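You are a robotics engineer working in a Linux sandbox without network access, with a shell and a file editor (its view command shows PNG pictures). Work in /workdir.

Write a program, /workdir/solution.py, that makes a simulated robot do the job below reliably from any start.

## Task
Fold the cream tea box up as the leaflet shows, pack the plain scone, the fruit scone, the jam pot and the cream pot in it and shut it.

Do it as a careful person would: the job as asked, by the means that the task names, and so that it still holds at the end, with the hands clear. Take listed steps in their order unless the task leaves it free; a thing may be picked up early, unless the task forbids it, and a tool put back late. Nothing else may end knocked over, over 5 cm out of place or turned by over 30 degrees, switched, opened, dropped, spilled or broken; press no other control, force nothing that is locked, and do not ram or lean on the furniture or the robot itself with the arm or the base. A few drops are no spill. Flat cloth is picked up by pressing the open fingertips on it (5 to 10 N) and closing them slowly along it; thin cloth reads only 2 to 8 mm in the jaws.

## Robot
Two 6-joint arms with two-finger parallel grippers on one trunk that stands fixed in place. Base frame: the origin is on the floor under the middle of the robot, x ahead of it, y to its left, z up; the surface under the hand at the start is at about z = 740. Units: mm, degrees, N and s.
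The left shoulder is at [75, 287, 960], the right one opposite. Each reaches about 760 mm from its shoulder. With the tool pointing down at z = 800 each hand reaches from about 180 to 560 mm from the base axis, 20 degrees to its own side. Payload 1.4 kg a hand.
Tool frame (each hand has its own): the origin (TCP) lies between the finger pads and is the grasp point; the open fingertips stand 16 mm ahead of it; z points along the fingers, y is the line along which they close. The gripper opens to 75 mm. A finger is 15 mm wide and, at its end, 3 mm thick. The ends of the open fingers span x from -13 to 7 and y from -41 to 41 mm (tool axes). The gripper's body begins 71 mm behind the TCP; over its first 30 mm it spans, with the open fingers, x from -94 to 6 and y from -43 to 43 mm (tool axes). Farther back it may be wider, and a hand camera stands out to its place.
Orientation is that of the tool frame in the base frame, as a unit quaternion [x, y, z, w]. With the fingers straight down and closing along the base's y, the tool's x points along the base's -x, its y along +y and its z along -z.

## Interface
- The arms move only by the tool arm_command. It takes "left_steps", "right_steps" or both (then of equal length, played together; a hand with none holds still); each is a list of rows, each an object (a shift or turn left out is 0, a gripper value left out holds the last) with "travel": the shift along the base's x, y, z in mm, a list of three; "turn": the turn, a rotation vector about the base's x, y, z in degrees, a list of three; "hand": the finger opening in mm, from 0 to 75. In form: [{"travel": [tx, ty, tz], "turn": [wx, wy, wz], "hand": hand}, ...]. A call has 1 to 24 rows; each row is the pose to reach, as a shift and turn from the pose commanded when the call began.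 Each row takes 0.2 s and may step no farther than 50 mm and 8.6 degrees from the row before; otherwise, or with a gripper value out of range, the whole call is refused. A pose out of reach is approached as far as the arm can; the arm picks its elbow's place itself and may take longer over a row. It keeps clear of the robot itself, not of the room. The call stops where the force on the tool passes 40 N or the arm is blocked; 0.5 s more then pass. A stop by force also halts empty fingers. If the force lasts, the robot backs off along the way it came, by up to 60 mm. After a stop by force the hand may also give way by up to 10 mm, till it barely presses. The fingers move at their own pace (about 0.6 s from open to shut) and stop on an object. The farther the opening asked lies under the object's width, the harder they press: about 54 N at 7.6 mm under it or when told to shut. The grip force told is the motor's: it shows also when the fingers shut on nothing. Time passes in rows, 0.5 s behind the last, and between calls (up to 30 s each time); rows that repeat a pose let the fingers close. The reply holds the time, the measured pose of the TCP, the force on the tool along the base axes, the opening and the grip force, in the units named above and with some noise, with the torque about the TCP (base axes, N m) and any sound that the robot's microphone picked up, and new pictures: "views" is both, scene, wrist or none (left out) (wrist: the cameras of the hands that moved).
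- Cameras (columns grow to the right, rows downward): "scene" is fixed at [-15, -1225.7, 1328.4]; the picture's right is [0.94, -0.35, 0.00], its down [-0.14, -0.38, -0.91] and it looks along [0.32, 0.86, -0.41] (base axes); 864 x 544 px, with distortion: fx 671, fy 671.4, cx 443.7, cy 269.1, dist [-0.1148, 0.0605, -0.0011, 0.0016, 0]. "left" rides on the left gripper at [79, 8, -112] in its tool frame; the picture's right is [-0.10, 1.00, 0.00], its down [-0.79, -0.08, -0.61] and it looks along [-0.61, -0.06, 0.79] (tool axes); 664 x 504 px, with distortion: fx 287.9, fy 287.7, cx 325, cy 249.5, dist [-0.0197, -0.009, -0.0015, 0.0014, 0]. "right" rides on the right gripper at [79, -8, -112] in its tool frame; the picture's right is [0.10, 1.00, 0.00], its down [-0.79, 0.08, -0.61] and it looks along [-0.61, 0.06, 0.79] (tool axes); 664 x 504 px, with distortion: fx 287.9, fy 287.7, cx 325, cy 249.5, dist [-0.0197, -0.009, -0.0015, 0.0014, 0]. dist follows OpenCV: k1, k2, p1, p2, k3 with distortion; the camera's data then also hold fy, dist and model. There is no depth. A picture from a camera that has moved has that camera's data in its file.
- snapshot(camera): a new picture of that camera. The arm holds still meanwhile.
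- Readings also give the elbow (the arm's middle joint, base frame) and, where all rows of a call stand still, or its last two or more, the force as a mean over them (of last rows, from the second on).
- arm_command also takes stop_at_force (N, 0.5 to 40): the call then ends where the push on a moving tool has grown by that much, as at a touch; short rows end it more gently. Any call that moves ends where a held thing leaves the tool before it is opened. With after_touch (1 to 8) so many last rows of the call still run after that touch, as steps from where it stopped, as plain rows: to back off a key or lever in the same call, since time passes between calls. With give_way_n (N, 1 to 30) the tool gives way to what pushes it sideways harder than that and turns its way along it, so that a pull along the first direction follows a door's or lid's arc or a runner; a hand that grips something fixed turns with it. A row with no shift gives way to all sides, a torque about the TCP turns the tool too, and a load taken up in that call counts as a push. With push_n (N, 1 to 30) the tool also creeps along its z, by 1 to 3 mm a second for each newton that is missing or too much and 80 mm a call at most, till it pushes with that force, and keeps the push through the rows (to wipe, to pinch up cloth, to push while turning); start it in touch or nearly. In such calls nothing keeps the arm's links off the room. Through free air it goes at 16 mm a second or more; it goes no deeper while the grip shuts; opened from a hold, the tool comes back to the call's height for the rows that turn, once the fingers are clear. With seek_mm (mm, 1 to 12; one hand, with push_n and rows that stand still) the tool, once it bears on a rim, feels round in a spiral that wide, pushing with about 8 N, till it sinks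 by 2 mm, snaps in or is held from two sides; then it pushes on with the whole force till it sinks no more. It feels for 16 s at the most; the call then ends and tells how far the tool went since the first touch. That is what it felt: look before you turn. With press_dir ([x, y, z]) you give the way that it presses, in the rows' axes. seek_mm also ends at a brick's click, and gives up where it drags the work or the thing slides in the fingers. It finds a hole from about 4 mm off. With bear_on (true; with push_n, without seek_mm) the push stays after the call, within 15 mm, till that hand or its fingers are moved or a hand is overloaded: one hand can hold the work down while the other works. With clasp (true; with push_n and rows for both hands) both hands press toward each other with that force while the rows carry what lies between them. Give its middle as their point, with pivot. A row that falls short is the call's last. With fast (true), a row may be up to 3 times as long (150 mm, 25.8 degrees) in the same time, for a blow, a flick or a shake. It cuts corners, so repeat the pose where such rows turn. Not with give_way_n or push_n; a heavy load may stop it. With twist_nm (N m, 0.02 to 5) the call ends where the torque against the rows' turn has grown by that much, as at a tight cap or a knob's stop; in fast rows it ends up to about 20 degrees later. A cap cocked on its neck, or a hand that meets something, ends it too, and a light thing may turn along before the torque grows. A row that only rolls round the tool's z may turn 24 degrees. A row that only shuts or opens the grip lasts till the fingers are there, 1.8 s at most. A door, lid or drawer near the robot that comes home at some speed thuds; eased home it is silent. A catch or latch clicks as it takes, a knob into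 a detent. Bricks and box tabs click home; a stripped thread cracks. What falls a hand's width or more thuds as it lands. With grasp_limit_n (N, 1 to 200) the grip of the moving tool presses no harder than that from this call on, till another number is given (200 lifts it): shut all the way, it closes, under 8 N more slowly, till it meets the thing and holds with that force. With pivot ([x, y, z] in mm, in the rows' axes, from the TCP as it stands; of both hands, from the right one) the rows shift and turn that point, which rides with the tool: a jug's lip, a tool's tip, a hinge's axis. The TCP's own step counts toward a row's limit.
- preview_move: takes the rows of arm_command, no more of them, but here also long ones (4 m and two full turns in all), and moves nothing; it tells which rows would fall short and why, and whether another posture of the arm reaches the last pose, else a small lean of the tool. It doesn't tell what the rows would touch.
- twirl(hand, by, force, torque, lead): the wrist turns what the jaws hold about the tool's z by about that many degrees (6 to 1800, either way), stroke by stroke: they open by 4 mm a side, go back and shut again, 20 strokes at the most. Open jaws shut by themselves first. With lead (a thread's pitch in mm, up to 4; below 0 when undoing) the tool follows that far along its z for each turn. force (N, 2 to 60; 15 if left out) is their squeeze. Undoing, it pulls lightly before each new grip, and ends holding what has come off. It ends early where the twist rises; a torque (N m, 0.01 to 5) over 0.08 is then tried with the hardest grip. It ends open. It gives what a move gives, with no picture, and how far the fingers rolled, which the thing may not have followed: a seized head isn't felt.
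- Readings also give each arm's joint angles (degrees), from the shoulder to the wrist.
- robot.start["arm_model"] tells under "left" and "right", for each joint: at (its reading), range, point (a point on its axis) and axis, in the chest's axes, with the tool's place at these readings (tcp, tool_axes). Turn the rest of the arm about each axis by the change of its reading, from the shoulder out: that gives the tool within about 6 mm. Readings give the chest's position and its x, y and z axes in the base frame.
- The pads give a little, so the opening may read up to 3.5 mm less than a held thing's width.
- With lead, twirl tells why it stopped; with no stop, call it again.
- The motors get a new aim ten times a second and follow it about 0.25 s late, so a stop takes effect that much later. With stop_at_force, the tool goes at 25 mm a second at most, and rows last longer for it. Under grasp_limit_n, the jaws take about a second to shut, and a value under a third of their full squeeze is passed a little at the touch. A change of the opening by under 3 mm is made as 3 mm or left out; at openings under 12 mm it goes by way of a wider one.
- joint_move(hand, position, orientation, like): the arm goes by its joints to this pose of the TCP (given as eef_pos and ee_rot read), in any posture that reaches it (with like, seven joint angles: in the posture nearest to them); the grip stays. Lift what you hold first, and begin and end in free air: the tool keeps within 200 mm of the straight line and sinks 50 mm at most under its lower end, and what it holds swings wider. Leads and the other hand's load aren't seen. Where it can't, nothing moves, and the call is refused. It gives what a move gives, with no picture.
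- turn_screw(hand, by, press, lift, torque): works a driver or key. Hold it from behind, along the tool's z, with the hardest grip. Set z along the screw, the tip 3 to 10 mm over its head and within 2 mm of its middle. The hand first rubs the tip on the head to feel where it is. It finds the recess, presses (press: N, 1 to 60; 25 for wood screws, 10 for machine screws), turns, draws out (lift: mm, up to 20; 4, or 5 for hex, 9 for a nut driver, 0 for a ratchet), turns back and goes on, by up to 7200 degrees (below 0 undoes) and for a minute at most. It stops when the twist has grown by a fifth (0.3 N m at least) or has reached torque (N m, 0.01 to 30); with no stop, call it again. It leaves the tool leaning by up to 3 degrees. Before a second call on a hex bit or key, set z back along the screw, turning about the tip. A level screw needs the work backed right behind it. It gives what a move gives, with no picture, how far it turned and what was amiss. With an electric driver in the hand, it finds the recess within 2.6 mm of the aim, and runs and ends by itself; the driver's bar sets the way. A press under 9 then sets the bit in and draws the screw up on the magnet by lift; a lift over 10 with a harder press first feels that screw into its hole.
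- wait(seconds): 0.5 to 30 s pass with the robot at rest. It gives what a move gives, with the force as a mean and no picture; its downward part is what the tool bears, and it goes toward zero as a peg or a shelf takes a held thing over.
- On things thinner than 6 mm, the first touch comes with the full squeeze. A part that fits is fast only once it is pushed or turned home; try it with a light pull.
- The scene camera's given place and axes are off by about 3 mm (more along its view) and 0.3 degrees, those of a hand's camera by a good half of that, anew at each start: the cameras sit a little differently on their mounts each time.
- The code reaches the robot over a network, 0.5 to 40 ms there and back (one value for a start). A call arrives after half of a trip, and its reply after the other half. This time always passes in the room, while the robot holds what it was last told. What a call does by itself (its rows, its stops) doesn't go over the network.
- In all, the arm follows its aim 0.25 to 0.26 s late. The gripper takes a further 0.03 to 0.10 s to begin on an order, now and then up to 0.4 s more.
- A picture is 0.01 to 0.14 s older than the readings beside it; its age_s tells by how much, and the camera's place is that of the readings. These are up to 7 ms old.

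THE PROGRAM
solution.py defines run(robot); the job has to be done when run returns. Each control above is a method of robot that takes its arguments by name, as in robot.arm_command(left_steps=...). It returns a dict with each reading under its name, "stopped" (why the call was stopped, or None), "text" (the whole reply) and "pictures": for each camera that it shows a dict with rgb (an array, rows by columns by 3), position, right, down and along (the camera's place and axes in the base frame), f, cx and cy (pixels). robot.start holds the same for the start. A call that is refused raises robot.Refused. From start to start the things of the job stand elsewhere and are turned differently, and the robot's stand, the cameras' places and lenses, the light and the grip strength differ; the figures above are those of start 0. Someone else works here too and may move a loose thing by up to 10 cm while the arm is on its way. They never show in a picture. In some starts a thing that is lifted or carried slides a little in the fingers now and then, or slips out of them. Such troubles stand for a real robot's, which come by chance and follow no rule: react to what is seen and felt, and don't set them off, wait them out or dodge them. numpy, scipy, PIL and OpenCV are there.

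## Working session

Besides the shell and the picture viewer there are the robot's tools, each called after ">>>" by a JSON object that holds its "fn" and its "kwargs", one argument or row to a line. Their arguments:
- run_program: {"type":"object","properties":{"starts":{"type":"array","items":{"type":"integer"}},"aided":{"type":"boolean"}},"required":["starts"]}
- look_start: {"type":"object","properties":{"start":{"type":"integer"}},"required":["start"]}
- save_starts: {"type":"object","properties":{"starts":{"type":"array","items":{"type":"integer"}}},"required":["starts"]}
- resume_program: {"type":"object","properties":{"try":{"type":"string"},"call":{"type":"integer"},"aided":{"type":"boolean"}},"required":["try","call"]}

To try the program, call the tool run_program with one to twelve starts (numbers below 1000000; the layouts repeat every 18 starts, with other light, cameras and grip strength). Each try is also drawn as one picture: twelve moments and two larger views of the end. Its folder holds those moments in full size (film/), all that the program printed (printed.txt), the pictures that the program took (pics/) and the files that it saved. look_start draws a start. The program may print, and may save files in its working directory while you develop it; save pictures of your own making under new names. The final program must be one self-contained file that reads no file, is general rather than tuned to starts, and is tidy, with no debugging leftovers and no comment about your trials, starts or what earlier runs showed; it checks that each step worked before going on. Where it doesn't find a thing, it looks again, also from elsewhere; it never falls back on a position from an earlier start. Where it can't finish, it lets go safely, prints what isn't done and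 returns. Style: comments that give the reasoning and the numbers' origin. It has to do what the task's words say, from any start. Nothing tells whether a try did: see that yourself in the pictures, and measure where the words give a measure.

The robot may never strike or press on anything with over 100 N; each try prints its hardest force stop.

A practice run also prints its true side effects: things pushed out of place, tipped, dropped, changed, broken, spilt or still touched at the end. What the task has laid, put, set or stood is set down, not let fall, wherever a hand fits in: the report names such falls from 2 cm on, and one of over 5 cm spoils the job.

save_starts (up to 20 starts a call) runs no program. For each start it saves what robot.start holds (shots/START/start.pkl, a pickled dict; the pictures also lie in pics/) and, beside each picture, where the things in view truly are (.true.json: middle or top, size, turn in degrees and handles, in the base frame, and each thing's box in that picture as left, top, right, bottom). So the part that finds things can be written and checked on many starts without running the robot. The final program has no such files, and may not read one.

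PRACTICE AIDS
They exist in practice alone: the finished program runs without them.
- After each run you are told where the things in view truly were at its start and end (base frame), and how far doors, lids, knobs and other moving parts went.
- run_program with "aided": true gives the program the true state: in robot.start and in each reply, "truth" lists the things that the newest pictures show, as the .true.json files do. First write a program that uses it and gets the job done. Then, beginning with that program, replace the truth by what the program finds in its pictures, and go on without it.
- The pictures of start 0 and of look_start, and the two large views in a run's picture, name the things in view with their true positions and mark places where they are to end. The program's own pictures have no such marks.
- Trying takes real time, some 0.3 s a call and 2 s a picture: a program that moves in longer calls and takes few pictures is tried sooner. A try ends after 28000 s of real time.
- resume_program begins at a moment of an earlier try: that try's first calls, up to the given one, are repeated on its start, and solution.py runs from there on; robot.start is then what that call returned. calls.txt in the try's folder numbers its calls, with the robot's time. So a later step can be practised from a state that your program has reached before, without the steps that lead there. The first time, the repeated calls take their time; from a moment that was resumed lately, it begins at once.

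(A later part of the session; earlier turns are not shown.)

```bash
cd /workdir && cat src/b_sight.py
```

```text
# ---------------------------------------------------------------- the card

def mirrored(half):
    return [half[0]] + [(-x, y) for x, y in half] + half[:0:-1]


# Each panel's parent and its outline as the blank lies flat, the crease to the parent first. The box frame lies on
# the table under the middle of the base, with y toward the front wall. "Far" is its +x side, away from the robot.
PANELS = {'base': (None, mirrored([(84, -89), (84, 89)])),
          'front wall': ('base', mirrored([(85.2, 89), (85.2, 132)])),
          'wall top': ('front wall', mirrored([(81.5, 132), (81.5, 138.7)])),
          'inner wall': ('wall top', mirrored([(81.5, 138.7), (78, 178.4)])),
          'back wall': ('base', mirrored([(84, -89), (84, -132.2)])),
          'lid': ('back wall', mirrored([(79.5, -132.2), (79.5, -300.2)])),
          'flap': ('lid', mirrored([(75, -300.2), (63, -334.3)]))}
SIDES = {1: 'far', -1: 'near'}
for s, side in SIDES.items():
    for name, parent, outline in (
            (' side', side + ' side', [(84, 85.6), (84, -85.6), (127, -85.6), (127, 85.6)]),
            (' front ear', side + ' side', [(125, 85.6), (86.4, 85.6), (86.4, 139.8), (116, 139.8), (125, 122)]),
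            (' back ear', side + ' side', [(125, -85.6), (86.4, -85.6), (86.4, -135.6), (116, -135.6), (125, -118)]),
            (' wing', 'lid', [(79.5, -295), (79.5, -136.3), (92, -143.5), (104, -158), (113, -177), (113, -282.5)]),
            (' tab', 'inner wall', [(29, 178.4), (63, 178.4), (63, 181.2), (29, 181.2)])):
        PANELS[side + name] = ('base' if name == ' side' else parent, [(s * x, y) for x, y in outline])


class Card:
    """The blank as slabs on hinges. Their faces are white, and their cut edges as brown as the table."""

    def __init__(self):
        self.names = list(PANELS)
        self.parents = [parent and self.names.index(parent) for parent, _ in PANELS.values()]
        outlines = [np.c_[outline, np.full(len(outline), CARD / 2)] for _, outline in PANELS.values()]
        self.hinges = np.array([(o[0] + o[1]) / 2 for o in outlines])
        self.axes = np.array([unit(o[1] - o[0]) * np.sign(np.cross(o[1] - o[0], o[2] - o[0])[2]) for o in outlines])
        self.carries = np.eye(len(outlines), dtype=bool)      # [panel, crease]: the crease swings the panel
        planes, marks = [], []
        for i, outline in enumerate(outlines):
            if i:
                self.carries[i] |= self.carries[self.parents[i]]
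            creases = [j for j, name in enumerate(self.names) if j == i or self.parents[j] == i and 'tab' not in name]
            faces = [(*Z, CARD, True), (*-Z, 0, True)]
            for a, b in zip(outline, np.roll(outline, -1, 0)):
                along, length = unit(b - a), np.linalg.norm(b - a)
                out = np.cross(along, Z) * np.sign(np.cross(along, Z) @ (a - outline.mean(0)))
                folded = any(abs(self.axes[j] @ out) + abs((self.hinges[j] - a) @ out) < 0.1 for j in creases)
                faces.append((*out, out @ a, folded))
                marks += [(*(a + along * d + Z * z), *along, i)
                          for d in np.arange(length % 6 / 2 + 3, length - 2, 6) for z in (-CARD / 2, CARD / 2)]
            planes.append(faces + faces[:1] * (8 - len(faces)))
        self.planes, self.marks = np.array(planes, float), np.array(marks)

    def unmoved(self, creases):
        """Which panels none of these creases swings."""
        return ~self.carries[:, [self.names.index(name) for name in creases]].any(1)

    def reach(self, crease):
        """How far from a crease the card that it swings extends."""
        i = self.names.index(crease)
        marks = self.marks[~self.unmoved([crease])[self.marks[:, 6].astype(int)], :3]
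        return np.linalg.norm(np.cross(marks - self.hinges[i], self.axes[i]), axis=1).max()

    def points(self, frames, column=0):
        """The marks along all edges where they now are; with column 3, the edges' directions there."""
        panel = self.marks[:, 6].astype(int)
        turned = np.einsum('nij,nj->ni', frames[0][panel], self.marks[:, column:column + 3])
        return turned if column else turned + frames[1][panel]

    def frames(self, box, angles):
        """For each panel the turn and shift that take it from flat to where it is."""
        R, t = [box.R], [box.p]
        for name, parent, hinge, axis in list(zip(self.names, self.parents, self.hinges, self.axes))[1:]:
            R.append(R[parent] @ turn(axis, angles[name]))
            t.append(t[parent] + (R[parent] - R[-1]) @ hinge)
        return np.array(R), np.array(t)

    def cast(self, frames, origin, rays):
        """How far along each ray it meets the card (inf: never), whether the card is white there, and whether it
        is sure to look so: the outside of a raised panel may take the colour of the table, which lights it."""
        normals = np.einsum('pij,pfj->pfi', frames[0], self.planes[..., :3])
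        room = self.planes[..., 3] + np.einsum('pfi,pi->pf', normals, frames[1] - origin)
        rate = (normals.reshape(-1, 3) @ rays.T + 1e-9).astype(np.float32).reshape(*room.shape, -1)
        reach = room[..., None].astype(np.float32) / rate
        entry = np.where(rate < 0, reach, 0)
        near = entry.max(1)
        near[near >= np.where(rate > 0, reach, np.inf).min(1)] = np.inf
        panel, each = near.argmin(0), np.arange(len(rays))
        depth, face = near[panel, each], entry[panel, :, each].argmax(1)
        return depth, np.isfinite(depth) & (self.planes[panel, face, 4] > 0), (face != 1) | (normals[panel, 1, 2] > 0.5)

    def edges(self, frames, view, anywhere=False):
        """Points where the view should show white card end: place, panel, pixel, the way out of the white, and
        whether the edge is sure to show."""
        panel = self.marks[:, 6].astype(int)
        place, along = self.points(frames), self.points(frames, 3)
        pixel = view.project(place)
        out = (view.project(place + along) - pixel) @ [[0, 1], [-1, 0]]
        out /= np.linalg.norm(out, axis=1)[:, None] + 1e-9
        depth = view.camera.local(place)[:, 2]
        k = np.flatnonzero((np.isfinite(view.sample(view.white, pixel)) | anywhere) & (depth > 30))

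        def beside(pixels):
            return self.cast(frames, view.camera.p, view.rays(pixel[k] + pixels * out[k]))

        (near, white, _), (far, also, _) = beside(0.3), beside(-0.3)
        out[k[white]] *= -1
        k = k[(white != also) & (np.minimum(near, far) > depth[k] - 4)]
        # Blur swallows a strip of white or of brown that is much under two pixels wide.
        _, white, sure = beside(-2)
        wide = white & ~beside(1.3)[1]
        return (*(values[k[wide]] for values in (place, panel, pixel, out)), sure[wide])


# ---------------------------------------------------------------- pictures

# The food in the order of packing: the hand on its side, its top's radius and height, and its place in the box.
Food = collections.namedtuple('Food', 'hand radius height spot')
FOOD = {'plain scone': Food('left', 23, 26, (33, 33)), 'fruit scone': Food('left', 23, 26, (-33, 33)),
        'jam pot': Food('right', 20, 30, (33, -33)), 'cream pot': Food('right', 24, 28, (-33, -33))}


def ramp(values, zero, one):
    return np.nan_to_num((values - zero) / (one - zero)).clip(0, 1)


class View:
    """A picture without its distortion. `slope` tells how the robot's faults shift and turn its camera."""

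    def __init__(self, picture, slope):
        self.focal, self.middle = vec(picture['f'], picture['fy']), vec(picture['cx'], picture['cy'])
        lens = np.r_[np.c_[np.diag(self.focal), self.middle], [Z]]
        self.rgb = cv2.undistort(np.asarray(picture['rgb'], np.float32), lens, vec(*picture['dist']))
        self.given = Pose(picture['position'], orthonormal(np.c_[picture['right'], picture['down'], picture['along']]))
        self.camera, self.slope = self.given, slope
        self.own = np.zeros(6)      # what is left over for this picture alone, chiefly play in the joints
        # Light and shade change the brightness tenfold but leave blue over red alone: about 0.47 on the wood,
        # 1.7 times that on the card and 3 times that on the trays.
        red, green, blue = np.moveaxis(cv2.GaussianBlur(self.rgb, (0, 0), 0.7) + 1, 2, 0)
        wooden = (blue < 0.62 * red) & (red > 90)
        wood, grain = ([np.median((c / red)[wooden]) for c in (blue, green)] if wooden.sum() > 5000 else (0.47, 0.74))
        self.tint, self.hue = blue / red / wood, green / red / grain
        # The grippers are as grey as the card but far darker; thin dark lines are the card's own cut edges.
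        dark = (red < np.where(self.tint > 1.2, 0.36, 0.27) * np.percentile(red, 90)).astype(np.uint8)
        self.dark = cv2.dilate(cv2.morphologyEx(dark, cv2.MORPH_OPEN, np.ones((7, 7))), np.ones((5, 5))) > 0
        self.white = np.where(self.dark | (self.tint > 2.3), np.nan, blue - 1.3 * wood * red).astype(np.float32)

    def aim(self, faults):
        twist = self.slope @ faults + self.own
        self.camera = Pose(self.given.p + twist[:3], from_rotvec(twist[3:]) @ self.given.R)

    def project(self, places):
        seen = self.camera.local(places)
        return seen[..., :2] / np.maximum(seen[..., 2:], 1) * self.focal + self.middle

    def rays(self, pixels):
        flat = (pixels - self.middle) / self.focal
        return np.concatenate([flat, np.ones_like(flat[..., :1])], -1) @ self.camera.R.T

    def ground(self, pixels, height):
        rays = self.rays(pixels)
        return self.camera.p + rays * (height - self.camera.p[2]) / rays[..., 2:]

    @staticmethod
    def sample(image, pixels):
        """The image at the pixels; nan outside it."""
        if not pixels.size:
            return np.zeros(pixels.shape[:-1])
        grid = pixels.reshape(len(pixels), -1, 2).astype(np.float32)
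        values = cv2.remap(image, grid, None, cv2.INTER_LINEAR, borderValue=(np.nan,) * 3)
        return values.reshape(pixels.shape[:-1] + image.shape[2:])

    def steps(self, pixels, out, radius):
        """Where within the radius the white ends, along `out`, and how clearly: 0 to 1, or nan if that is hidden."""
        offsets = np.arange(-radius - 2, radius + 2.1, 0.5)
        line = self.sample(self.white, pixels[:, None] + offsets[:, None] * out[:, None])
        inner, outer = line[:, :-6], line[:, 6:]
        clear = np.nan_to_num((inner > 0) * (inner - outer) / (np.abs(inner) + np.abs(outer) + 8))
        drop = np.nan_to_num(line[:, 1:-5] - line[:, 5:-1])
        best, each = (drop * clear.clip(0))[:, 1:-1].argmax(1) + 1, np.arange(len(line))
        a, b, c = (drop[each, best + k] for k in (-1, 0, 1))
        offset = offsets[3 + best] + np.clip(0.25 * (c - a) / np.maximum(2 * b - a - c, 1e-3), -0.5, 0.5)
        return offset, np.where(np.isnan(inner + outer)[:, len(offsets) // 2 - 3], np.nan, clear[each, best])

    def rates(self, places, out):
        """Pixels along `out` for each mm that a place moves, and for each mm and degree that the camera does."""
        seen = self.camera.local(places)
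        across = out * self.focal / seen[:, 2:]
        rate = np.c_[across, -(across * seen[:, :2]).sum(1) / seen[:, 2]] @ self.camera.R.T
        return rate, -np.c_[rate, np.radians(np.cross(places - self.camera.p, rate))]

    def food(self, name, top, taken=()):
        """Where that item's top, at that height, shows best, and how well from 0 to 1. `taken` places don't count."""
        grid = np.stack(np.meshgrid(np.arange(170, 770, 1.5), np.arange(-720, 720, 1.5), top, indexing='ij'), -1)[:, :, 0]
        pixels, radius = self.project(grid), FOOD[name].radius
        hue, tint, red = (self.sample(image, pixels) for image in (self.hue, self.tint, self.rgb[..., 0].copy()))

        def share(image, inner, outer, toward=(0, 0)):
            x, y = np.ogrid[-33:34:1.5, -33:34:1.5]
            r = np.hypot(x, y)
            ring = ramp(r, inner - 1.5, inner) * ramp(r, outer + 1.5, outer) * (x * toward[0] + y * toward[1] >= r * any(toward) / 2)
            return cv2.filter2D(image.astype(np.float32), -1, ring / ring.sum())

        # Against the wood, hue and tint are 0.82 and 0.66 on a crust, 0.55 and 0.75 on the jam's rim, 1.1 and 0.8 on
        # the cream's rim, and 1.25 and 1.6 on the pots' labels.
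        if 'scone' in name:
            crust = ramp(hue, 0.94, 0.86) * ramp(hue, 0.6, 0.7) * ramp(tint, 1.1, 0.9)
            score = share(crust, 0, radius - 1) - share(crust, radius + 2, radius + 6)
            # Currants are specks under 0.8 times as bright as the crust around them.
            red = np.nan_to_num(red)
            currants = ramp(share(red < 0.8 * cv2.blur(red, (7, 7)), 0, radius - 5), 0.004, 0.02)
            score *= 0.8 + 0.2 * (currants if 'fruit' in name else 1 - currants)
        else:
            rim = ramp(hue, 0.95, 0.7) if 'jam' in name else ramp(hue, 0.88, 0.98)
            label = ramp(tint, 1.05, 1.35)
            # A corner of the card on the wood has both colours too, but not all the way round.
            score = np.prod([(share(rim * (1 - label), radius - 4, radius - 1.5, way) +
                              share(label * (tint < 2.3), radius - 9, radius - 7, way) - 1).clip(0)
                             for way in ((1, 0), (0, 1), (-1, 0), (0, -1))], 0) ** 0.25
            if 'jam' in name:
                # From afar the rim blurs away, but nothing else on the table is red.
                score = np.maximum(score, 0.56 * np.tanh(6 * share(ramp(hue, 0.76, 0.66), 0, radius + 2)))
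        for place in taken:
            score[np.linalg.norm(grid[..., :2] - place[:2], axis=2) < 30] = 0
        best = grid[np.unravel_index(score.argmax(), score.shape)]
        weight = (score - 0.85 * score.max()).clip(1e-9) * (np.linalg.norm(grid - best, axis=2) < 10)
        return np.tensordot(weight, grid, 2) / weight.sum(), score.max()

    def fingertip(self, guess):
        """The pixel of the fingertip that points up the picture near the guess, or None."""
        grid = guess + np.stack(np.meshgrid(np.arange(-16, 16, 0.25), np.arange(-12, 22, 0.25)), -1)
        red = self.sample(self.rgb, grid)[..., 0]
        finger, behind = np.percentile(red, 12), np.median(red[:40])
        count, labels = cv2.connectedComponents((red < (finger + behind) / 2).astype(np.uint8))
        rows, columns = np.nonzero(labels == np.bincount(labels[-1], minlength=count + 1)[1:].argmax() + 1)
        if behind < 2.2 * finger or not len(rows) or rows.min() == 0:
            return None
        # The tip is 3 mm, some 6 pixels, wide: its top 3 pixels cover about 18.
        top = rows < rows.min() + 12
        return grid[0, 0] + vec(columns[top].mean(), rows[top].mean()) / 4 if 10 < top.sum() / 16 < 26 else None


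class Sight:
    """Keeps the box's pose, its creases' angles and the robot's faults in step with the pictures."""

    SLOTS = {'left': slice(0, 22), 'right': slice(22, 44), 'scene': slice(44, 50)}
    FINGERTIP = vec(4.5, 39.55, 16)    # what a hand's camera sees as the end of an open finger

    def __init__(self, arms):
        self.arms, self.card, self.levers = arms, Card(), {}
        self.box = self.kept = None     # the pose being worked out, and the one that the last look ended with
        self.angles = dict.fromkeys(self.card.names[1:], 0.0)
        self.locked = {'far tab', 'near tab'}   # creases that cannot move
        self.faults = np.r_[Arm.USUAL, Arm.USUAL, np.zeros(6)]
        # Covariance of the faults and of the box's x, y and yaw.
        self.doubt = np.diag(np.r_[Arm.SPREAD, Arm.SPREAD, [4] * 3, [0.3] * 3, 30, 30, 10] ** 2)
        for hand, arm in arms.items():
            arm.fault = self.faults[self.SLOTS[hand]]

    def view(self, camera, picture):
        view, arm = View(picture, np.zeros((6, len(self.faults)))), self.arms.get(camera)
        if arm:
            # The camera's place is reckoned from the tool's, so that the two cannot drift apart.
            view.given.p = arm.reading.p - view.given.R @ self.levers.setdefault(camera, view.given.local(arm.reading.p))
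        view.slope[:, self.SLOTS[camera]] = arm.camera_effects(view.given.p) if arm else np.eye(6)
        view.aim(self.faults)
        return view

    def mount(self, hand, view):
        """Learn from the open fingertips in its picture how a hand's camera sits. Tells whether both showed."""
        arm, mount = self.arms[hand], np.arange(len(self.faults))[self.SLOTS[hand]][-6:]
        view.camera = view.given
        tips = arm.reading.at([self.FINGERTIP * (1, k, 1) for k in (-1, 1)])
        guesses = view.project(tips)
        found = [view.fingertip(guess) for guess in guesses]
        seen = arm.width > 74 and all(pixel is not None for pixel in found)
        if seen:
            J = np.zeros((4, len(self.doubt)))
            J[:, mount] = view.rates(tips.repeat(2, 0), np.tile(np.eye(2), (2, 1)))[1] @ view.slope[:, mount]
            gain = self.doubt @ J.T @ np.linalg.inv(J @ self.doubt @ J.T + 0.5 ** 2 * np.eye(4))
            self.faults += gain[:-3] @ ((found - guesses).ravel() - J[:, :-3] @ self.faults)
            self.doubt -= gain @ J @ self.doubt
        view.aim(self.faults)
        return seen

    def release(self, box):
        """Forget where the box was; it is now somewhere near this pose."""
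        self.box = self.kept = box
        self.doubt[-3:], self.doubt[:, -3:] = 0, 0
        self.doubt[-3:, -3:] = np.diag(vec(30, 30, 10) ** 2)

    def align(self, view, shift, swing):
        """Shift and turn a view's camera, whose place is not yet known well, until it sees the box where it is."""
        box = self.search([view], self.box, shift, swing)[0]
        view.own += np.r_[self.box.at(box.local(view.camera.p)) - view.camera.p, 0, 0, self.box.yaw - box.yaw]
        view.aim(self.faults)

    def search(self, views, box, shift, swing, leave=()):
        """The pose within `shift` mm and `swing` degrees of the box that best puts card inside its outline and
        table outside, and the share of the outline where that holds."""
        counts = self.card.unmoved(leave)
        for margin, step, twist in ((8, 10, 3), (3, 2.5, 0.75)):
            frames = self.card.frames(box, self.angles)
            grid = np.arange(-shift, shift + 0.1, step)
            shifts = np.stack(np.meshgrid(grid, grid, 0), -1).reshape(-1, 3).astype(np.float32)
            turns = np.arange(-swing, swing + 0.1, twist)
            score, count = np.zeros((len(turns), len(shifts))), 1
            for view in views:
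                places, panel, _, out, _ = self.card.edges(frames, view, anywhere=True)
                out = margin * out @ view.camera.R[:, :2].T
                (_, white, _), (depth, *_) = (self.card.cast(frames, view.camera.p, places + k * out - view.camera.p)
                                              for k in (-1, 1))
                pairs = np.stack([places - out, places + out])[:, white & np.isinf(depth) & counts[panel]][:, ::2]
                colour = np.where(np.isnan(view.white), np.nan, np.log(view.tint.clip(1.05, 1.6)) / 0.42).astype(np.float32)
                for i, angle in enumerate(turns):
                    turned = box.p + (pairs - box.p) @ turn(Z, angle).T
                    inner, outer = (view.sample(colour, view.project(shifts[:, None] + p)) for p in turned)
                    score[i] += np.nansum(inner - outer, 1)
                count += pairs.shape[1]
            i, k = np.unravel_index(score.argmax(), score.shape)
            box, shift, swing = Pose(box.p + shifts[k], turn(Z, turns[i]) @ box.R), step, twist
        return box, score.max() / count

    def scan(self, views, trials):
        """Of the trial angles, adopt those whose edges the views show best."""
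        def score(trial):
            frames = self.card.frames(self.box, {**self.angles, **trial})
            total = 0
            for view in views:
                _, _, pixels, out, sure = self.card.edges(frames, view)
                offset, clear = view.steps(pixels, out, 2.5)
                merit = np.minimum(clear, 0.6) * (1 - (offset / 4) ** 2) - 0.25
                total += np.nansum(np.where(sure, merit, merit.clip(-0.05)))
            return total

        self.angles.update(max(trials, key=score))

    def fit(self, views, radii, leave=(), learn=True):
        """Bring faults, pose and angles into the best agreement with the edges, seeking these ever nearer.
        Panels swung by the creases in `leave` don't count. Gives the share of edges met in each view."""
        names, n = self.card.names, len(self.faults)
        first = n + 2 + len(names)
        # Unknowns: faults, box (x, y, yaw), angles, each view's own twist. A crease that was folded creeps.
        creep = [0.01 if name in self.locked else 0.5 if abs(self.angles[name]) < 3 else 3 for name in names[1:]]
        prior = np.diag(np.r_[np.zeros(n), 0.3, 0.3, 0.1, creep, ([0.8] * 3 + [0.2] * 3) * len(views)] ** 2)
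        prior[:n + 3, :n + 3] += self.doubt
        weight, faults = np.linalg.inv(prior), self.faults.copy()
        moved = np.r_[np.zeros(first), np.ravel([view.own for view in views])]
        moved[n:n + 3] = *(self.box.p - self.kept.p)[:2], to_rotvec(self.box.R @ self.kept.R.T)[2]
        counts = self.card.unmoved(leave)
        for radius in radii:
            R, t = frames = self.card.frames(self.box, self.angles)
            axes, hinges = np.einsum('pij,pj->pi', R, self.card.axes), np.einsum('pij,pj->pi', R, self.card.hinges) + t
            axes[0], hinges[0] = Z, self.box.p
            rows, misses, shares = [], [], []
            for i, view in enumerate(views):
                places, panel, pixels, out, sure = self.card.edges(frames, view)
                offset, clear = view.steps(pixels, out, radius)
                k = (clear > 0.3) & counts[panel]
                met = k & (np.abs(offset) < 1.2)
                shares.append(met.sum() / ((np.isfinite(clear) & counts[panel] & (sure | met)).sum() + 10))
                rate, twist = view.rates(places[k], out[k])
                swing = np.einsum('npi,ni->np', np.cross(axes, places[k, None] - hinges), rate)
                J = np.zeros((k.sum(), len(moved)))
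                J[:, :first] = np.c_[twist @ view.slope, rate[:, :2], np.radians(swing) * self.card.carries[panel[k]]]
                J[:, first + 6 * i:first + 6 * i + 6] = twist
                rows.append(J)
                misses.append(offset[k])
            J, miss, step = np.concatenate(rows), np.concatenate(misses), np.zeros(len(moved))
            scale = max(0.6, radius / 4)
            for _ in range(4):
                # Cauchy weights: an edge that belongs to something else pulls hardly at all.
                trust = 1 / (scale ** 2 + (miss - J @ step) ** 2) / 2
                normal = J.T @ (J * trust[:, None]) + weight
                step = np.linalg.solve(normal, J.T @ (trust * miss) - weight @ moved)
            moved += step
            self.box = Pose(self.box.p + (*step[n:n + 2], 0), turn(Z, step[n + 2]) @ self.box.R)
            for name, change in zip(names[1:], step[n + 3:first]):
                self.angles[name] = max(self.angles[name] + change, -60 if ' ear' in name else -4)
            for view, own in zip(views, moved[first:].reshape(-1, 6)):
                view.own = own.copy()
                view.aim(faults + moved[:n])
        if learn:
            self.faults += moved[:n]
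            self.kept, self.doubt = self.box, np.linalg.inv(normal)[:n + 3, :n + 3]
        else:
            for view in views:
                view.own += view.slope @ moved[:n]
        return shares

    def update(self, views, creases=()):
        """Take in new views, with the angles of these creases unknown. Tells whether they showed the box."""
        angles, kept = dict(self.angles), self.kept
        found = self.search(views, kept, 120, 21, creases)[0]
        # The search is good to a few mm, so a box that seems to have moved less than 10 is taken to lie still.
        if np.linalg.norm(found.p - kept.p) > 10 or abs(found.yaw - kept.yaw) > 3 or self.doubt[-1, -1] > 50:
            self.release(found)
        self.fit(views, (9, 6, 3), creases, learn=False)
        for name in creases:
            low, high = (-60, 130) if ' ear' in name else (-6, 110)
            step = math.degrees(4 / self.card.reach(name))
            if name == 'lid':
                # The back wall bears the greater moment, so the lid's own crease is never folded much farther.
                self.scan(views, [{'back wall': wall, name: angle}
                                  for wall in range(0, 95, 8) for angle in np.arange(low, wall + 12, 1.5 * step)])
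            elif name == 'inner wall':
                # The wall's three creases are seen as one shape: unrolled, sprung back part of the way, or rolled in.
                shapes = (0, 0), (25, 10), (42, 10), (55, 10), (55, 25), (55, 40), (55, 55)
                self.scan(views, [{'front wall': wall, 'wall top': top, name: inner} for wall, (top, inner) in
                                  [*itertools.product(range(0, 95, 4), shapes), (89, (80, 99))]])
            else:
                self.scan(views, [{name: angle} for angle in np.arange(low, high, step)])
        if max(self.fit(views, (4, 3, 2), learn=False)) < 0.5:
            self.angles.update(angles)
            self.release(kept)
            return False
        self.fit(views, (2, 2))
        return True


class Room:
    """The table seen from above: where its near edge runs and how much free space there is at each place."""

    CELL = 3
    XS, YS = np.arange(150, 720, CELL), np.arange(-630, 630, CELL)

    def __init__(self, sight, views):
        grid = np.stack(np.meshgrid(self.XS, self.YS, TABLE, indexing='ij'), -1)[:, :, 0]
        tints, rises = [], []
        for view in views:
            pixels = view.project(grid)
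            tints.append(view.sample(np.where(view.dark, np.nan, view.tint).astype(np.float32), pixels))
            # The floor is wood too, but darker and duller than the table.
            red, _, blue = np.moveaxis(view.sample(view.rgb, pixels), 2, 0)
            glow = np.where(tints[-1] < 1.45, np.log(np.maximum(red - blue, 5)), np.nan)[:, np.abs(self.YS) < 450]
            rises.append(np.mean([np.roll(glow, -i, 0) - np.roll(glow, i, 0) for i in (1, 2, 3)], 0).clip(-0.5, 0.5))
        rises = np.concatenate(rises, 1)[3:np.searchsorted(self.XS, sight.box.p[0])]
        rise = np.nansum(rises, 1) / (np.isfinite(rises).sum(1) + 60)
        # The grain gives steps of up to 0.07, the edge 0.25 or more. An edge out of view is too near to matter.
        self.edge = self.XS[rise.argmax() + 3] if rise.max() > 0.14 else 0
        above = sight.box.p + 5000 * Z
        blank = sight.card.cast(sight.card.frames(sight.box, sight.angles), above, (grid - above).reshape(-1, 3))[0]
        blank = cv2.dilate(np.isfinite(blank).reshape(grid.shape[:2]).astype(np.uint8), np.ones((3, 3)))
        # Whatever most views don't show as wood is in the way, unless it is the blank or lies off the table.
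        taken = (np.ma.median(np.ma.masked_invalid(tints), 0).filled(0) > 1.33) & (blank == 0)
        taken[self.XS < self.edge] = False
        taken = cv2.morphologyEx(taken.astype(np.uint8), cv2.MORPH_OPEN, np.ones((5, 5)))
        inside, outside = (cv2.distanceTransform(mask, cv2.DIST_L2, 5) for mask in (taken, 1 - taken))
        self.free = self.CELL * (outside - inside)

    def clearance(self, places):
        cells = np.rint((places[:, :2] - (self.XS[0], self.YS[0])) / self.CELL).astype(int)
        return self.free[tuple(cells.clip(0, np.array(self.free.shape) - 1).T)].min()
```

```bash
cd /workdir && sed -n 1,270p src/c_fold.py
```

```text
# ---------------------------------------------------------------- folding

def stance(hand, across, tilt=0, lean=0, toe=0):
    """Tool axes in the box frame. The jaws close along `across`. The tool's top goes `lean` degrees toward its
    camera, which sits on the hand's own side or toward the robot, and `tilt` degrees the way of `across`;
    `toe` turns the camera's side away from it."""
    R = DOWN if abs(across[1]) > 0.5 else turn(Z, -90 * SIGN[hand]) @ DOWN
    return (turn(np.cross(Z, across), tilt) @ turn(np.cross(across, R[:, 0]), toe)
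            @ turn(np.cross(Z, R[:, 0]), lean) @ R)


def corner(R, side=None, width=0):
    """The lowest point of the pad on that side, in the tool frame; the tip is 13 mm wide."""
    return vec(np.clip(40 * -R[2, 0], -6, 7), 0 if side is None else np.sign(R[:, 1] @ side) * width / 2, TIP[2])


def on_lid(wall, lid, r, off=0):
    """A spot on the lid's middle line, r from its crease and `off` from its outer face, at these angles."""
    return vec(0, -89, CARD / 2) + turn(-X, wall) @ (-43.2 * Y) + turn(-X, wall + lid) @ vec(0, -r, -CARD / 2 - off)


class Worker(Body):
    """Looks at the box and brings the hands to it. Places, axes and forces are given in the frame of the box."""

    def __init__(self, robot):
        super().__init__(robot)
        self.sight = Sight(self.arms)
        self.angles = self.sight.angles
        self.room = self.lift_off = None

    @property
    def box(self):
        return self.sight.box

    def outline(self):
        return self.sight.card.points(self.sight.card.frames(Pose(np.zeros(3), np.eye(3)), self.angles))

    def facing(self, hand, place, lean, swing=0):
        """Tool axes for reaching straight out from the shoulder to a place, then swung about the vertical."""
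        x, y, _ = place - self.arms[hand].points[0]
        return turn(Z, math.degrees(math.atan2(y, x)) + swing) @ stance(hand, Y, 0, lean)

    def span(self, hand, place):
        """How far out from the arm's upright first axis a place lies."""
        return np.linalg.norm((place - self.arms[hand].points[0])[:2])

    def views(self, cameras=HANDS):
        return [self.sight.view(c, self.robot.snapshot(camera=c)['pictures'][c]) for c in cameras]

    def survey(self):
        """Find the blank, learn the arms' faults from how it looks in three unlike postures, and map the table."""
        sight, views = self.sight, []
        postures = [lambda h: Pose((300, 150 * SIGN[h], TABLE + 245), DOWN, 75),
                    lambda h: Pose((370, 310 * SIGN[h], TABLE + 210), turn(Z, 35 * SIGN[h]) @ DOWN, 75),
                    lambda h: Pose((380, 170 * SIGN[h] - 20, TABLE + 160), stance(h, X, 0, 10), 75)]
        for posture in postures + postures:
            self.travel({h: posture(h) for h in HANDS}, left=TABLE + 170, right=TABLE + 170)
            pair = self.views()
            for hand, view in zip(HANDS, pair):
                sight.mount(hand, view)
            if not views:
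                anywhere = [sight.search([view], Pose((430, 0, TABLE), np.eye(3)), 220, 60) for view in pair]
                sight.release(max(anywhere, key=lambda found: found[1])[0])
            for view in pair:
                sight.align(view, 40, 6)
            if min(sight.fit(pair, (14, 10, 6, 4, 2), learn=False)) > 0.5:
                sight.fit(pair, (2, 2))
                views += pair
            elif views:
                sight.release(sight.search(pair, sight.kept, 120, 21)[0])
            if len(views) == 6:
                break
        if len(views) < 4:
            raise Trouble('the blank is not to be seen')
        # The faults are better known now than when the first of these pictures were taken.
        for view in views:
            view.own[:] = 0
            view.aim(sight.faults)
        sight.fit(views, (6, 4, 2), learn=False)
        self.room = Room(sight, views)

    def look(self, *creases, cameras=HANDS):
        return self.sight.update(self.views(cameras), creases)

    def inspect(self, *creases):
        """After work on the box: look down on it with both hands to see where it lies and how these creases stand."""
        card = self.sight.card
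        x, y, _ = np.mean([card.hinges[card.names.index(name)] for name in creases] or [-50 * Y], 0)
        top = TABLE + max(138, self.outline()[:, 2].max() + 50)
        # From one side a panel's edge looks the same at two angles, so the right hand stands farther the crease's way.
        stagger = {'left': 0, 'right': np.clip(x, -70, 70)}
        for y, z, lean in ((np.clip(y, -100, 10), top, (top - TABLE - 138) / 10), (-60, max(top, TABLE + 240), 8)):
            self.sight.release(self.box)
            goals = {}
            for h in HANDS:
                # For each degree that it leans, a hand stands 7 mm farther back to see the same.
                spot = self.box.at((-38, y, 0)) + (stagger[h], 120 * SIGN[h], z - TABLE)
                back = max(7 * lean, self.span(h, spot) - 420)
                goals[h] = Pose((max(spot[0] - back, 290), *spot[1:]), stance(h, Y, 0, back / 7), 75)
            with contextlib.suppress(Trouble):
                self.travel(goals, **dict.fromkeys(HANDS, top - 55))
                if self.look(*creases):
                    return
        if not self.look(*creases, cameras=HANDS + ('scene',)):
            raise Trouble('the box is not to be seen')

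    def approach(self, goals, **heights):
        """Travel to poses just over the box and look again, for it may have been moved meanwhile."""
        before = self.box
        self.travel(goals, **heights)
        if self.look() and (np.linalg.norm(self.box.p - before.p) > 12 or abs(self.box.yaw - before.yaw) > 4):
            raise Trouble('the box has been moved')

    def place(self, hand, spot, R, point=TIP, width=None, force=None):
        """The command that puts a point of the tool on a spot, where it pushes with a force."""
        pose = self.box.tool(spot, R, point, width)
        return pose if force is None else self.arms[hand].pushing(pose, self.box.R @ force, point)

    def rise(self, *hands, height=Body.SAFE):
        now = {h: self.arms[h].pose for h in hands}
        self.move({h: p.shifted(Z * max(5, height - p.at(TIP)[2])) for h, p in now.items()}, step=20)

    def retreat(self):
        """After trouble: take the force off, let go of the card and draw both hands straight back."""
        for back, opening in ((0, 0), (4, 14), (45, 0)):
            with contextlib.suppress(Trouble):
                self.move({h: arm.pose.shifted(-back * arm.pose.R[:, 2]).opened(min(75, arm.width + opening) if opening else None)
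                           for h, arm in self.arms.items()}, rest=2)

    def lay(self, held, *fingers):
        """Slide the box, if need be, to where a step has room that presses on the spot `held` and works at `fingers`."""
        outline, edge, middle = self.outline()[::4], self.room.edge, Pose((390, 40, TABLE + 25), DOWN)
        # Reach goes by the readings, which may lie a centimetre or so from where the pictures put the hands.
        bias = np.mean([arm.as_read(middle).p for arm in self.arms.values()], 0) - middle.p

        def strain(box, slack):
            """By about how many mm this pose of the box is amiss. With slack, one that will just do counts as good."""
            spots = box.at([(*spot, 0) for spot in (held, *fingers)])
            (x, y, _), xs = box.p + bias, spots[:, 0] + bias[0]
            lacks = [(2, 15 - self.room.clearance(box.at(outline))), (1, 20 - self.room.clearance(spots)),
                     # The holding finger needs 20 mm of table beyond it for a lever.
                     (1, edge + 23 - spots[0, 0]),
                     # With its tips nearer than 247 a hand meets the trunk, and beyond 530 the arm is at full stretch.
                     (2, 254 - xs.min()), (2, xs.max() - 523)]
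            # The arms have most freedom with the box square to them, 386 ahead and 42 to the left.
            return (sum(weight * max(0, lack - slack) for weight, lack in lacks) + max(0, abs(box.yaw) - 0.7 * slack) +
                    0.3 * max(0, abs(x - 386) - 4 * slack) + 0.3 * max(0, abs(y - 42) - 5 * slack))

        goal = min((Pose((x, y, TABLE), turn(Z, yaw)) for x in range(344, 446, 3) for y in range(-70, 130, 6) for yaw in (0, -4)),
                   key=lambda box: strain(box, 0))
        for _ in range(5):
            if strain(self.box, 7) < strain(goal, 7) + 3:
                return
            if self.angles['far side'] > 70:
                self.haul(goal)
            else:
                self.slide(goal)
            self.sight.release(goal)
            self.inspect()

    def slide(self, goal):
        """Draw the flat blank toward a pose with the shut fingers of both hands pressed on it."""
        # The table rubs all over a pressed panel, so the blank turns best when held by the small panels at its ends.
        flap = self.box.at((0, -308, 0))[0] > max(self.room.edge + 30, 265)
        spots = {'left': vec(0, 133, CARD), 'right': vec(0, -308 if flap else -110, CARD)}
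        paths = {}
        for h, arm in self.arms.items():
            start = self.box.at(spots[h])
            way = goal.at(spots[h]) - start
            # At a lean of 10 the tips stand right under the wrist's axis, and neither dig in nor lift when dragged.
            R = self.facing(h, start + way / 2, np.interp(self.span(h, start), (450, 560), (10, 24)))
            on = Pose(start - R @ corner(R), R, 0)
            # The card slides under half the pressing force, and the fingers creep on it by a quarter of their way.
            drag = 3.5 * way / max(6, np.linalg.norm(way))
            paths[h] = [on, arm.pushing(on, -7 * Z, corner(R)), arm.pushing(on.shifted(1.25 * way), drag - 7 * Z, corner(R))]
        self.approach({h: path[0].shifted(25 * Z) for h, path in paths.items()})
        self.move(paths, step=9, rest=2)
        self.move({h: arm.pose for h, arm in self.arms.items()})
        self.rise(*HANDS)

    def astride(self, hand, side, y, lean=30):
        """The pose, in the frame of the box, in which a hand holds a side wall."""
        R = stance(hand, X, 0, lean)
        return Pose(vec(side * 85.5, y, 17) - R @ corner(R), R)

    def haul(self, goal):
        """Take the box to a pose by a side wall."""
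        hold = self.astride('left', -1 if self.angles['near side'] > 70 else 1, 40)

        def at(box, off=0):
            return box.tool(hold.p - off * hold.R[:, 2], hold.R, np.zeros(3))

        self.approach({'left': at(self.box, 45).opened(44)})
        self.move({'left': at(self.box)}, rest=1)
        self.grip('left', 0, 30)
        self.move({'left': at(goal).shifted(Z)}, rest=2)
        self.grip('left', 44)
        self.move({'left': at(goal, 40)}, step=20)
        self.rise('left')


class Folder(Worker):
    """The moves that fold the card. A crease yields at about 195 N mm and springs back to 0.6 of its widest angle."""

    def over(self, hand, spot, lean=31):
        """The pose from which the shut fingers come down to hold a spot of flat card."""
        R = stance(hand, X, 0, lean)
        return self.place(hand, vec(*spot, CARD)[:3] + 27 * Z, R, corner(R), 0)

    def hold(self, hand, spot, lean=31, force=28):
        """Press the card down, with the force set by the reading, well short of the arm's stop at 40 N."""
        R = stance(hand, X, 0, lean)
        spot, point, asked = vec(*spot, CARD)[:3], corner(R), force - 12
        on = self.place(hand, spot, R, point)
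        self.move({hand: [on, self.place(hand, spot, R, point, force=-asked * Z)]}, rest=1)
        asked += force - self.arms[hand].force[2]
        self.move({hand: self.place(hand, spot, R, point, force=-asked * Z)})
        self.lift_off = {hand: [on, on.shifted(12 * Z)]}

    def let_go(self, **options):
        self.move(self.lift_off, **options)
        self.rise(*HANDS)

    def touch(self, hand, pose, force=7):
        """Lower a hand to a pose on the table; gives the height to add for that force. Past the table's edge: -5."""
        arm = self.arms[hand]
        self.move({hand: pose.shifted(9 * Z)}, rest=2)
        free = arm.force[2]
        for z in np.arange(0, -9, -2.5):
            self.move({hand: pose.shifted(z * Z)}, step=5, rest=2)
            if arm.force[2] - free > 4:
                return z + (arm.force[2] - free - force) / 1.6
        return -5

    def peel(self):
        """Start the far side's crease. Nothing can get under flat card, and a pad that bears on an edge lifts only
        2 or 3 N before it slips. So the far side is held down and the near edge lifted: a lever of 211 mm."""
        self.lay((96, 40), (-132, -35))
        # The arms keep clear of each other while the two spots lie about the robot's middle.
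        y = np.clip(0.7 * (26 - self.box.p[1]), -45, 5)
        hand, held, edge, length, width, push = 'right', (98, y + 55), vec(-127, y - 20, 0), 211, 45, 5.5

        def at(angle, tilt, force=push, z=5, off=0):
            R, (c, s) = stance(hand, -X, tilt, 25, 22), cos_sin(angle)
            along, normal = Z * s - X * c, Z * c + X * s
            return self.place(hand, edge + X * length + along * (length + off) + Z * (floor + z), R,
                              corner(R, -X, width), width, normal * min(1.3, angle / 8, force) - along * force)

        floor = 0
        self.approach({'left': self.over('left', held), hand: at(0, 9, 0, 30, 6)})
        self.hold('left', held)
        floor = self.touch(hand, at(0, 9, 0, 0, 6))
        # The first pass, with the edge on the very tip, holds to about 33 degrees. It leaves the edge a little
        # in the air, so that the second gets further under it.
        for end, tilt in ((27, 9), (44, 13)):
            self.move({hand: [at(0, tilt, 0, 15, 7), at(0, tilt, 0, 0, 6)]})
            self.move({hand: [at(0, tilt, push * k, 0) for k in (0, 0.5, 1)]}, rest=1)
            # The tip sticks to the table short of the edge until it is nearly unloaded, so the start is slow.
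            self.move({hand: at(0, tilt, z=12)}, step=1.5)
            self.move({hand: [at(a, tilt) for a in np.linspace(5, end, 6)]}, step=9)
            self.wait(3)
            self.move({hand: [at(0.7 * end, tilt), at(0.45 * end, tilt, push / 2), at(0.25 * end, tilt, 0, off=18)]},
                      step=18)
        self.let_go(step=4)

    def sweep(self, crease, hand, held, hinge, out, length, end, press=0, lean=33, width=60, away=31, inset=12, over=10):
        """Fold a panel whose edge stands off the table: a pad bears on the edge and pushes it up and over."""
        other, stiff, hinge = OTHER[hand], 195 / length, vec(*hinge, CARD / 2)
```

```bash
cd /workdir && sed -n 270,520p src/c_fold.py
```

```text
        other, stiff, hinge = OTHER[hand], 195 / length, vec(*hinge, CARD / 2)
        r, start = length - inset, self.angles[crease]

        def at(angle, share=1.0, off=0):
            c, s = cos_sin(angle)
            along, normal = out * c + Z * s, Z * c - out * s
            # A short panel would snap through under the fingertip, so the tool tilts over with it and keeps its
            # edge on the pad. The jaws narrow meanwhile, to keep the idle finger off the card.
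            tilt = np.interp(angle, (55, 125), (10, over))
            R, w = stance(hand, out, tilt, lean), np.interp(tilt, (-18, 6), (14, width))
            if angle < 90:
                # The edge sticks to the pad where it first touches, and locks unless the pad keeps rising with it.
                depth = np.clip(length * cos_sin(start)[1] - 2, 5, inset) - np.interp(angle - start, (0, 20), (0, 1.5))
                spot = hinge + out * (length * c + CARD / 2 * s) + Z * min(length * s - depth, r + 2 * c)
                force = stiff * (Z * np.clip((1 - 1.3 * s) / c, 0, 1) - out * np.interp(angle, (50, 90), (1.3, 1)))
            else:
                c, s = cos_sin(max(angle, 90 - tilt))
                spot = hinge + length * along - normal * CARD / 2 - inset * (out * c + Z * s)
                force = normal * (stiff * np.interp(angle + tilt, (100, 130), (1, length / r)) +
                                  np.interp(angle, (132, 143), (0, press)))
            # A crease that has been folded before is soft until it is back where it was then.
            soft = np.clip((angle - start + 10) / (0.67 * start), 0.3, 1) if start > 35 else 1
            return self.place(hand, spot + off * out, R, corner(R, out, w), w, force * share * soft)

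        self.lay(held, (hinge + out * (length * cos_sin(start)[0] + 5))[:2])
        self.approach({other: self.over(other, held, away), hand: at(start, 0, 9).shifted(30 * Z)})
        start = self.angles[crease]     # now seen from close by
        self.hold(other, held, away)
        self.move({hand: [at(start, 0, 9), at(start, 0), at(start + 2)]}, step=8)
        self.move({hand: [at(a) for a in np.linspace(start + 10, end, 10)]}, step=6)
        self.wait(10)       # the crease takes its set in this time
        # The hand leaves upward: should it have slipped over the edge, it would unfold the panel on the way back.
        self.move({hand: [at(0.87 * end, 0.5), at(0.78 * end, 0), at(0.78 * end, 0).shifted(25 * Z)]})
        self.let_go()

    def tip(self, hand, side, y, held, hinge, out, end, follow=1.0, lean=30):
        """Start a crease: the other hand holds the panel flat while this one takes a side wall and tips the box up."""
        other, R = OTHER[hand], stance(hand, X, 0, lean)

        def at(angle, off=0):
            spot = vec(*hinge, CARD / 2) + turn(np.cross(Z, out), angle) @ (vec(side * 85.5, y, 17) - (*hinge, CARD / 2))
            return self.place(hand, spot - off * R[:, 2], turn(np.cross(Z, out), angle * follow) @ R, corner(R))

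        self.lay(held)
        self.approach({other: self.over(other, held), hand: at(0, 45).opened(44)})
        self.move({hand: at(0)}, rest=1)
        self.grip(hand, 0, 30)
        self.hold(other, held, force=24)
        self.move({hand: [at(a) for a in np.linspace(0, end, 7)[1:]]}, step=10)
        self.wait(4)
        self.move({hand: [at(0.75 * end), at(0.45 * end)]})
        self.move({hand: [at(0.35 * end), at(0.2 * end), at(0)],
                   other: self.lift_off[other] + [self.lift_off[other][-1].shifted(15 * Z)]})
        self.grip(hand, 44)
        self.move({hand: at(0, 40)}, step=20)
        self.rise(*HANDS)

    def ears(self, hand, sides, end):
        """Turn the ears at this hand's end of the box in, with the shut fingers for a peg."""
        other, way = OTHER[hand], SIGN[hand]

        def at(side, angle, share=1.0, off=0):
            c, s = cos_sin(angle)
            along, normal = way * Y * c - side * X * s, -way * Y * s - side * X * c
            # Pushed high up, the side wall would lean in and jam the ear on the card under it: the tip leads, low down.
            R = stance(hand, X * side, np.interp(angle, (-45, 0, 35, 80, 130), (5, 17, 17, 0, -10)), 31)
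            # Where the ear passes over a slot, the peg rubs up and toward the crease, lest the ear's corner drop in.
            radius, z = np.interp(angle, (55, 110), (41, 36)), np.interp(angle, (55, 110), (8, 18))
            # The fingers' slanting edge meets the ear's top 14 mm ahead of their lowest corner.
            spot = vec(side * 85.5, way * (90.6 + min(8 * s, 25 * s)), z) + radius * along - (CARD / 2 + 5 + off) * normal
            # An ear's short crease yields at 70 N mm.
            return self.place(hand, spot, R, corner(R), 0, normal * share * np.interp(angle, (-30, 10), (0, 70 / radius)))

        held = (0, -50 * way)
        self.lay(held, (132, 110 * way), (-120, 110 * way))
        self.approach({other: self.over(other, held), hand: at(sides[0], -45, 0, 9).shifted(50 * Z)})
        self.hold(other, held, force=24)
        for side in sides:
            beside, back = at(side, -45, 0, 9), at(side, 80, 0, 5)
            self.move({hand: [beside.shifted(43 * Z), beside]}, step=25)
            self.move({hand: [at(side, a) for a in (*range(-30, 131, 20), end)]}, step=9)
            self.wait(8)
            self.move({hand: [at(side, 130, 0.6), at(side, 100, 0.2), back, back.shifted(40 * Z)]})
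        self.let_go()

    def nudge(self, side, inward):
        """Push a side wall upright. Its crease holds it anywhere within 5 degrees of where it would spring to."""
        R = stance('left', X, 0, 31)

        def path(*spots):
            return [self.place('left', vec(side * x, 65, z), R, corner(R), 0) for x, z in spots]

        self.approach({'right': self.over('right', (0, -50)), 'left': path((116, 60))})
        self.hold('right', (0, -50), force=24)
        self.move({'left': path((116, 22), (84 - inward, 22))}, step=14, rest=1)
        self.move({'left': path((110, 22), (110, 60))}, step=14)
        self.let_go()

    def roll(self, start, rolled):
        """Raise the front wall and roll the inner wall over and down: the inner finger leads the inner wall round,
        while the outer one comes to stand behind the front wall, so that shutting the jaws drives the tabs home."""
        hand, held, reach = 'left', (0, -55), 27

        def ray(angle):
            return vec(0, *cos_sin(angle))

        def pose(spot, tilt, width, force):
            return self.place(hand, spot, stance(hand, Y, tilt), vec(0, -width / 2 - 1.5, TIP[2]), width, force)

        def raising(angle, share=1.0, off=0):
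            tilt = np.interp(angle, (30, 90), (35, 25))
            edge = vec(0, 89 + off, CARD / 2) + 89.4 * ray(angle)
            # The finger's back, which tapers by 10 degrees, bears on the edge 12 mm above the tip.
            return pose(edge - 12 * ray(100 - tilt) + 2.8 * ray(10 - tilt), tilt, np.interp(angle, (50, 90), (0, 50)),
                        ray(190 - tilt) * np.interp(angle, (20, 60), (5, 3)) * share)

        def catching(y, z, force=0):
            # The jaws are wide open and well tilted, so that the inner wall rises between them.
            return pose(vec(0, y, z) + 76.5 * ray(135), 45, 75, -force * Y)

        def rolling(angle):
            tilt = np.interp(angle, (60, 90, 135), (25, 20, 8))
            crease = vec(0, 89, 44.3) + 6.7 * ray(90 + min(90, 0.8 * angle))
            spot = crease + reach * ray(90 + angle) + 2.8 * ray(angle)
            # The outer finger passes the top of the front wall 10 mm off, then closes in on it.
            behind = np.interp(angle, (90, 118), (101, 92))
            width = min(50, (behind - spot[1]) / cos_sin(tilt)[0] - 1.5) if angle > 60 else 50
            return pose(spot, tilt, width, -ray(angle) * 195 / reach * (1, angle < 90, 1))

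        self.lay(held, (0, 188))
        if rolled < 55:
            self.approach({'right': self.over('right', held), hand: raising(start, 0, 14).shifted(35 * Z)})
            self.hold('right', held)
            self.move({hand: [raising(start, 0, 14), raising(start, 0)]}, step=8)
            self.move({hand: [raising(a) for a in np.linspace(start, max(start, 50), 4)]}, step=8)
            self.move({hand: [raising(a) for a in np.linspace(62, 90, 6)]}, step=8)
            self.move({hand: [rolling(a) for a in range(0, 91, 15)]}, step=5)
        else:
            # The wall has been rolled before and has sprung back: the outer finger raises it again.
            self.approach({'right': self.over('right', held), hand: catching(132, 55)})
            self.hold('right', held)
            self.move({hand: [catching(132, 26), catching(91, 29, 3)]}, step=8)
        # The jaws answer sooner than the arm, so each opening is given one row late.
        self.move({hand: [rolling(min(a, 135)).opened(rolling(a - 7.5).w)
                          for a in np.arange(97.5 if rolled < 55 else 120, 143, 7.5)]})
        self.clinch()

    def clinch(self):
        """With the left jaws astride the rolled wall, pinch its foot so that the tabs scrape along to their slots."""
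        def astride(y, z, width=None):
            return self.place('left', vec(0, y, z), DOWN, width=width)

        # The tabs are longer than the wall is high: the inner wall swings in a little raised, then is drawn down.
        self.move({'left': [astride(79, 18, 29), astride(79, 9, 29)]}, step=4, rest=1)
        for light in (15, 19, 23):
            self.move({'left': astride(82, 9, 22)})
            self.grip('left', 0, 30)
            self.grip('left', 0)
            self.move({'left': astride(85.6, 9)})
            # Under a light grip the pads slide down the wall, at 1.1 times that force, and draw the tabs in.
            self.grip('left', 0, light)
            self.move({'left': astride(85.6, 3 - 1.1 * light / 1.6)}, step=3, rest=2)
            self.move({'left': astride(85.6, 5)})
            self.grip('left', 16)
            if self.clicks >= 2:
                break
        self.grip('left', 50)
        self.let_go()

    def seat(self):
        """Press the top of the rolled wall down, so that the tabs go in all the way."""
        spot = (0, 84.5, 45.7)
        self.approach({'left': self.over('left', spot, 0)})
        self.hold('left', spot, 0, 24)
        self.let_go()

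    def lift_lid(self):
        """Start the back wall's crease by lifting the lid by its near wing, which turns in the jaws as on a pin."""
        hand, held, end = 'right', (0, 20), 58

        def at(angle, off=0):
            R = stance(hand, X, 0, 30 - 0.5 * angle)
            return self.place(hand, vec(0, -89, CARD / 2) + turn(-X, angle) @ vec(-79.5, -135, 14) - off * R[:, 2], R)

        self.lay(held, (-100, -224))
        self.approach({'left': self.over('left', held), hand: at(0, 45).opened(40)})
        self.move({hand: at(0)}, rest=1)
        self.grip(hand, 0, 20)
        self.hold('left', held, force=20)
        self.move({hand: [at(a) for a in np.linspace(0, end, 6)[1:]]}, step=14)
        self.wait(3)
        self.move({hand: [at(0.75 * end), at(0.45 * end)]}, step=14)
        self.grip(hand, 30)
        self.move({hand: at(0.45 * end, 50)}, step=20)
        self.let_go()

    def behind_lid(self, wall, lid, width=0, r=148, off=0, force=None):
        """The right hand with its front finger on the lid's outer face, or under its edge while the lid lies low."""
        tilt = np.interp(wall + lid, (35, 75), (55, 30))
        off += 20 * cos_sin(max(0, 100 - tilt - wall - lid))[1]
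        return self.place('right', on_lid(wall, lid, r, off), stance('right', -Y, tilt), vec(0, width / 2 + 3, TIP[2]),
                          width, force)

    def raise_wall(self):
        """Push the lid up from behind until the back wall stands against the sides."""
        held, low = (0, 20), self.angles['back wall'] + self.angles['lid'] - 12
        self.approach({'left': self.over('left', held), 'right': self.behind_lid(low, 0, r=200)}, right=TABLE + 150)
        self.hold('left', held, force=20)
        self.move({'right': [self.behind_lid(a, a / 7) for a in np.linspace(low, 90, 7)] + [self.behind_lid(90, 20)]}, step=16)
        self.wait(10)
        self.move({'right': [self.behind_lid(80, 10), self.behind_lid(60, 5), self.behind_lid(45, 0, off=20)]}, step=22)
        self.move(self.lift_off, step=8)
        # The hand stands under the lid's edge, and must leave backward before it can rise.
        self.move({'right': Pose(self.box.at((0, -290, 215)), self.box.R @ stance('right', -Y, 15))}, step=30, twist=8)

    def shut_lid(self, push=8):
        """Shut the lid. Only the flap's friction keeps it down, so the flap has to be sprung in past the front wall."""
        wall, lid = self.angles['back wall'], self.angles['lid']

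        def guide(y, z, force=0):
            # At this lean the slanting side of the shut fingers stands upright; the spot is its lower end.
            return self.place('left', vec(0, y, z), stance('left', X, 0, 48), vec(-6, 0, TIP[2]), 0, -force * Y)

        def astride(lid, forward=0, down=0):
            # The front finger bears on the lid, and the rear one stands behind the back wall.
            return self.behind_lid(88, lid, 75, 66, force=forward * Y - down * Z)

        beside = self.behind_lid(wall - 12, lid, r=200 if wall + lid < 75 else 148)
        above = self.place('right', vec(0, self.box.local(beside.at(TIP))[1] - 15, 215), stance('right', -Y, 10), width=0)
        self.approach({'right': above, 'left': guide(112, 75)}, right=TABLE + 215)
        self.move({'right': beside}, step=40, twist=8)
        # The left hand keeps the box from sliding while the right one pushes the lid over.
        self.move({'right': self.behind_lid(wall - 12, lid), 'left': [guide(104, 34), guide(91, 34)]})
        self.move({'right': [self.behind_lid(a, max(lid, a / 7)) for a in np.linspace(wall, max(wall, 70), 4)] +
                   [self.behind_lid(80, max(lid, 11), 40), self.behind_lid(90, max(lid, 12), 75), self.behind_lid(90, max(lid, 30), 75)]}, step=16)
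        self.move({'right': [self.behind_lid(90, max(lid, 45), 75, 115), self.behind_lid(90, 58, 75, 66, force=-2 * Z)]})
        # The wings are now inside the back ears, and hold the wall up.
        self.move({'left': guide(106, 60)})
        self.move({'right': astride(73, 1, 2.5)}, step=5, rest=1)
        self.move({'right': astride(73, push - 1, 3), 'left': guide(72, 60, push)}, step=6, rest=2)
        self.move({'right': astride(88, push - 1, 8), 'left': guide(78, 58, push)}, step=3, rest=2)
        self.move({'right': astride(88, 0, 8), 'left': guide(105, 64)}, rest=1)
        self.move({'right': astride(92, 0, 16)}, step=4, rest=1)
        self.wait(14)
        self.move({'right': [self.behind_lid(90, 90, 75, 64), self.behind_lid(90, 90, 75, 58, 50)]}, step=8)
```

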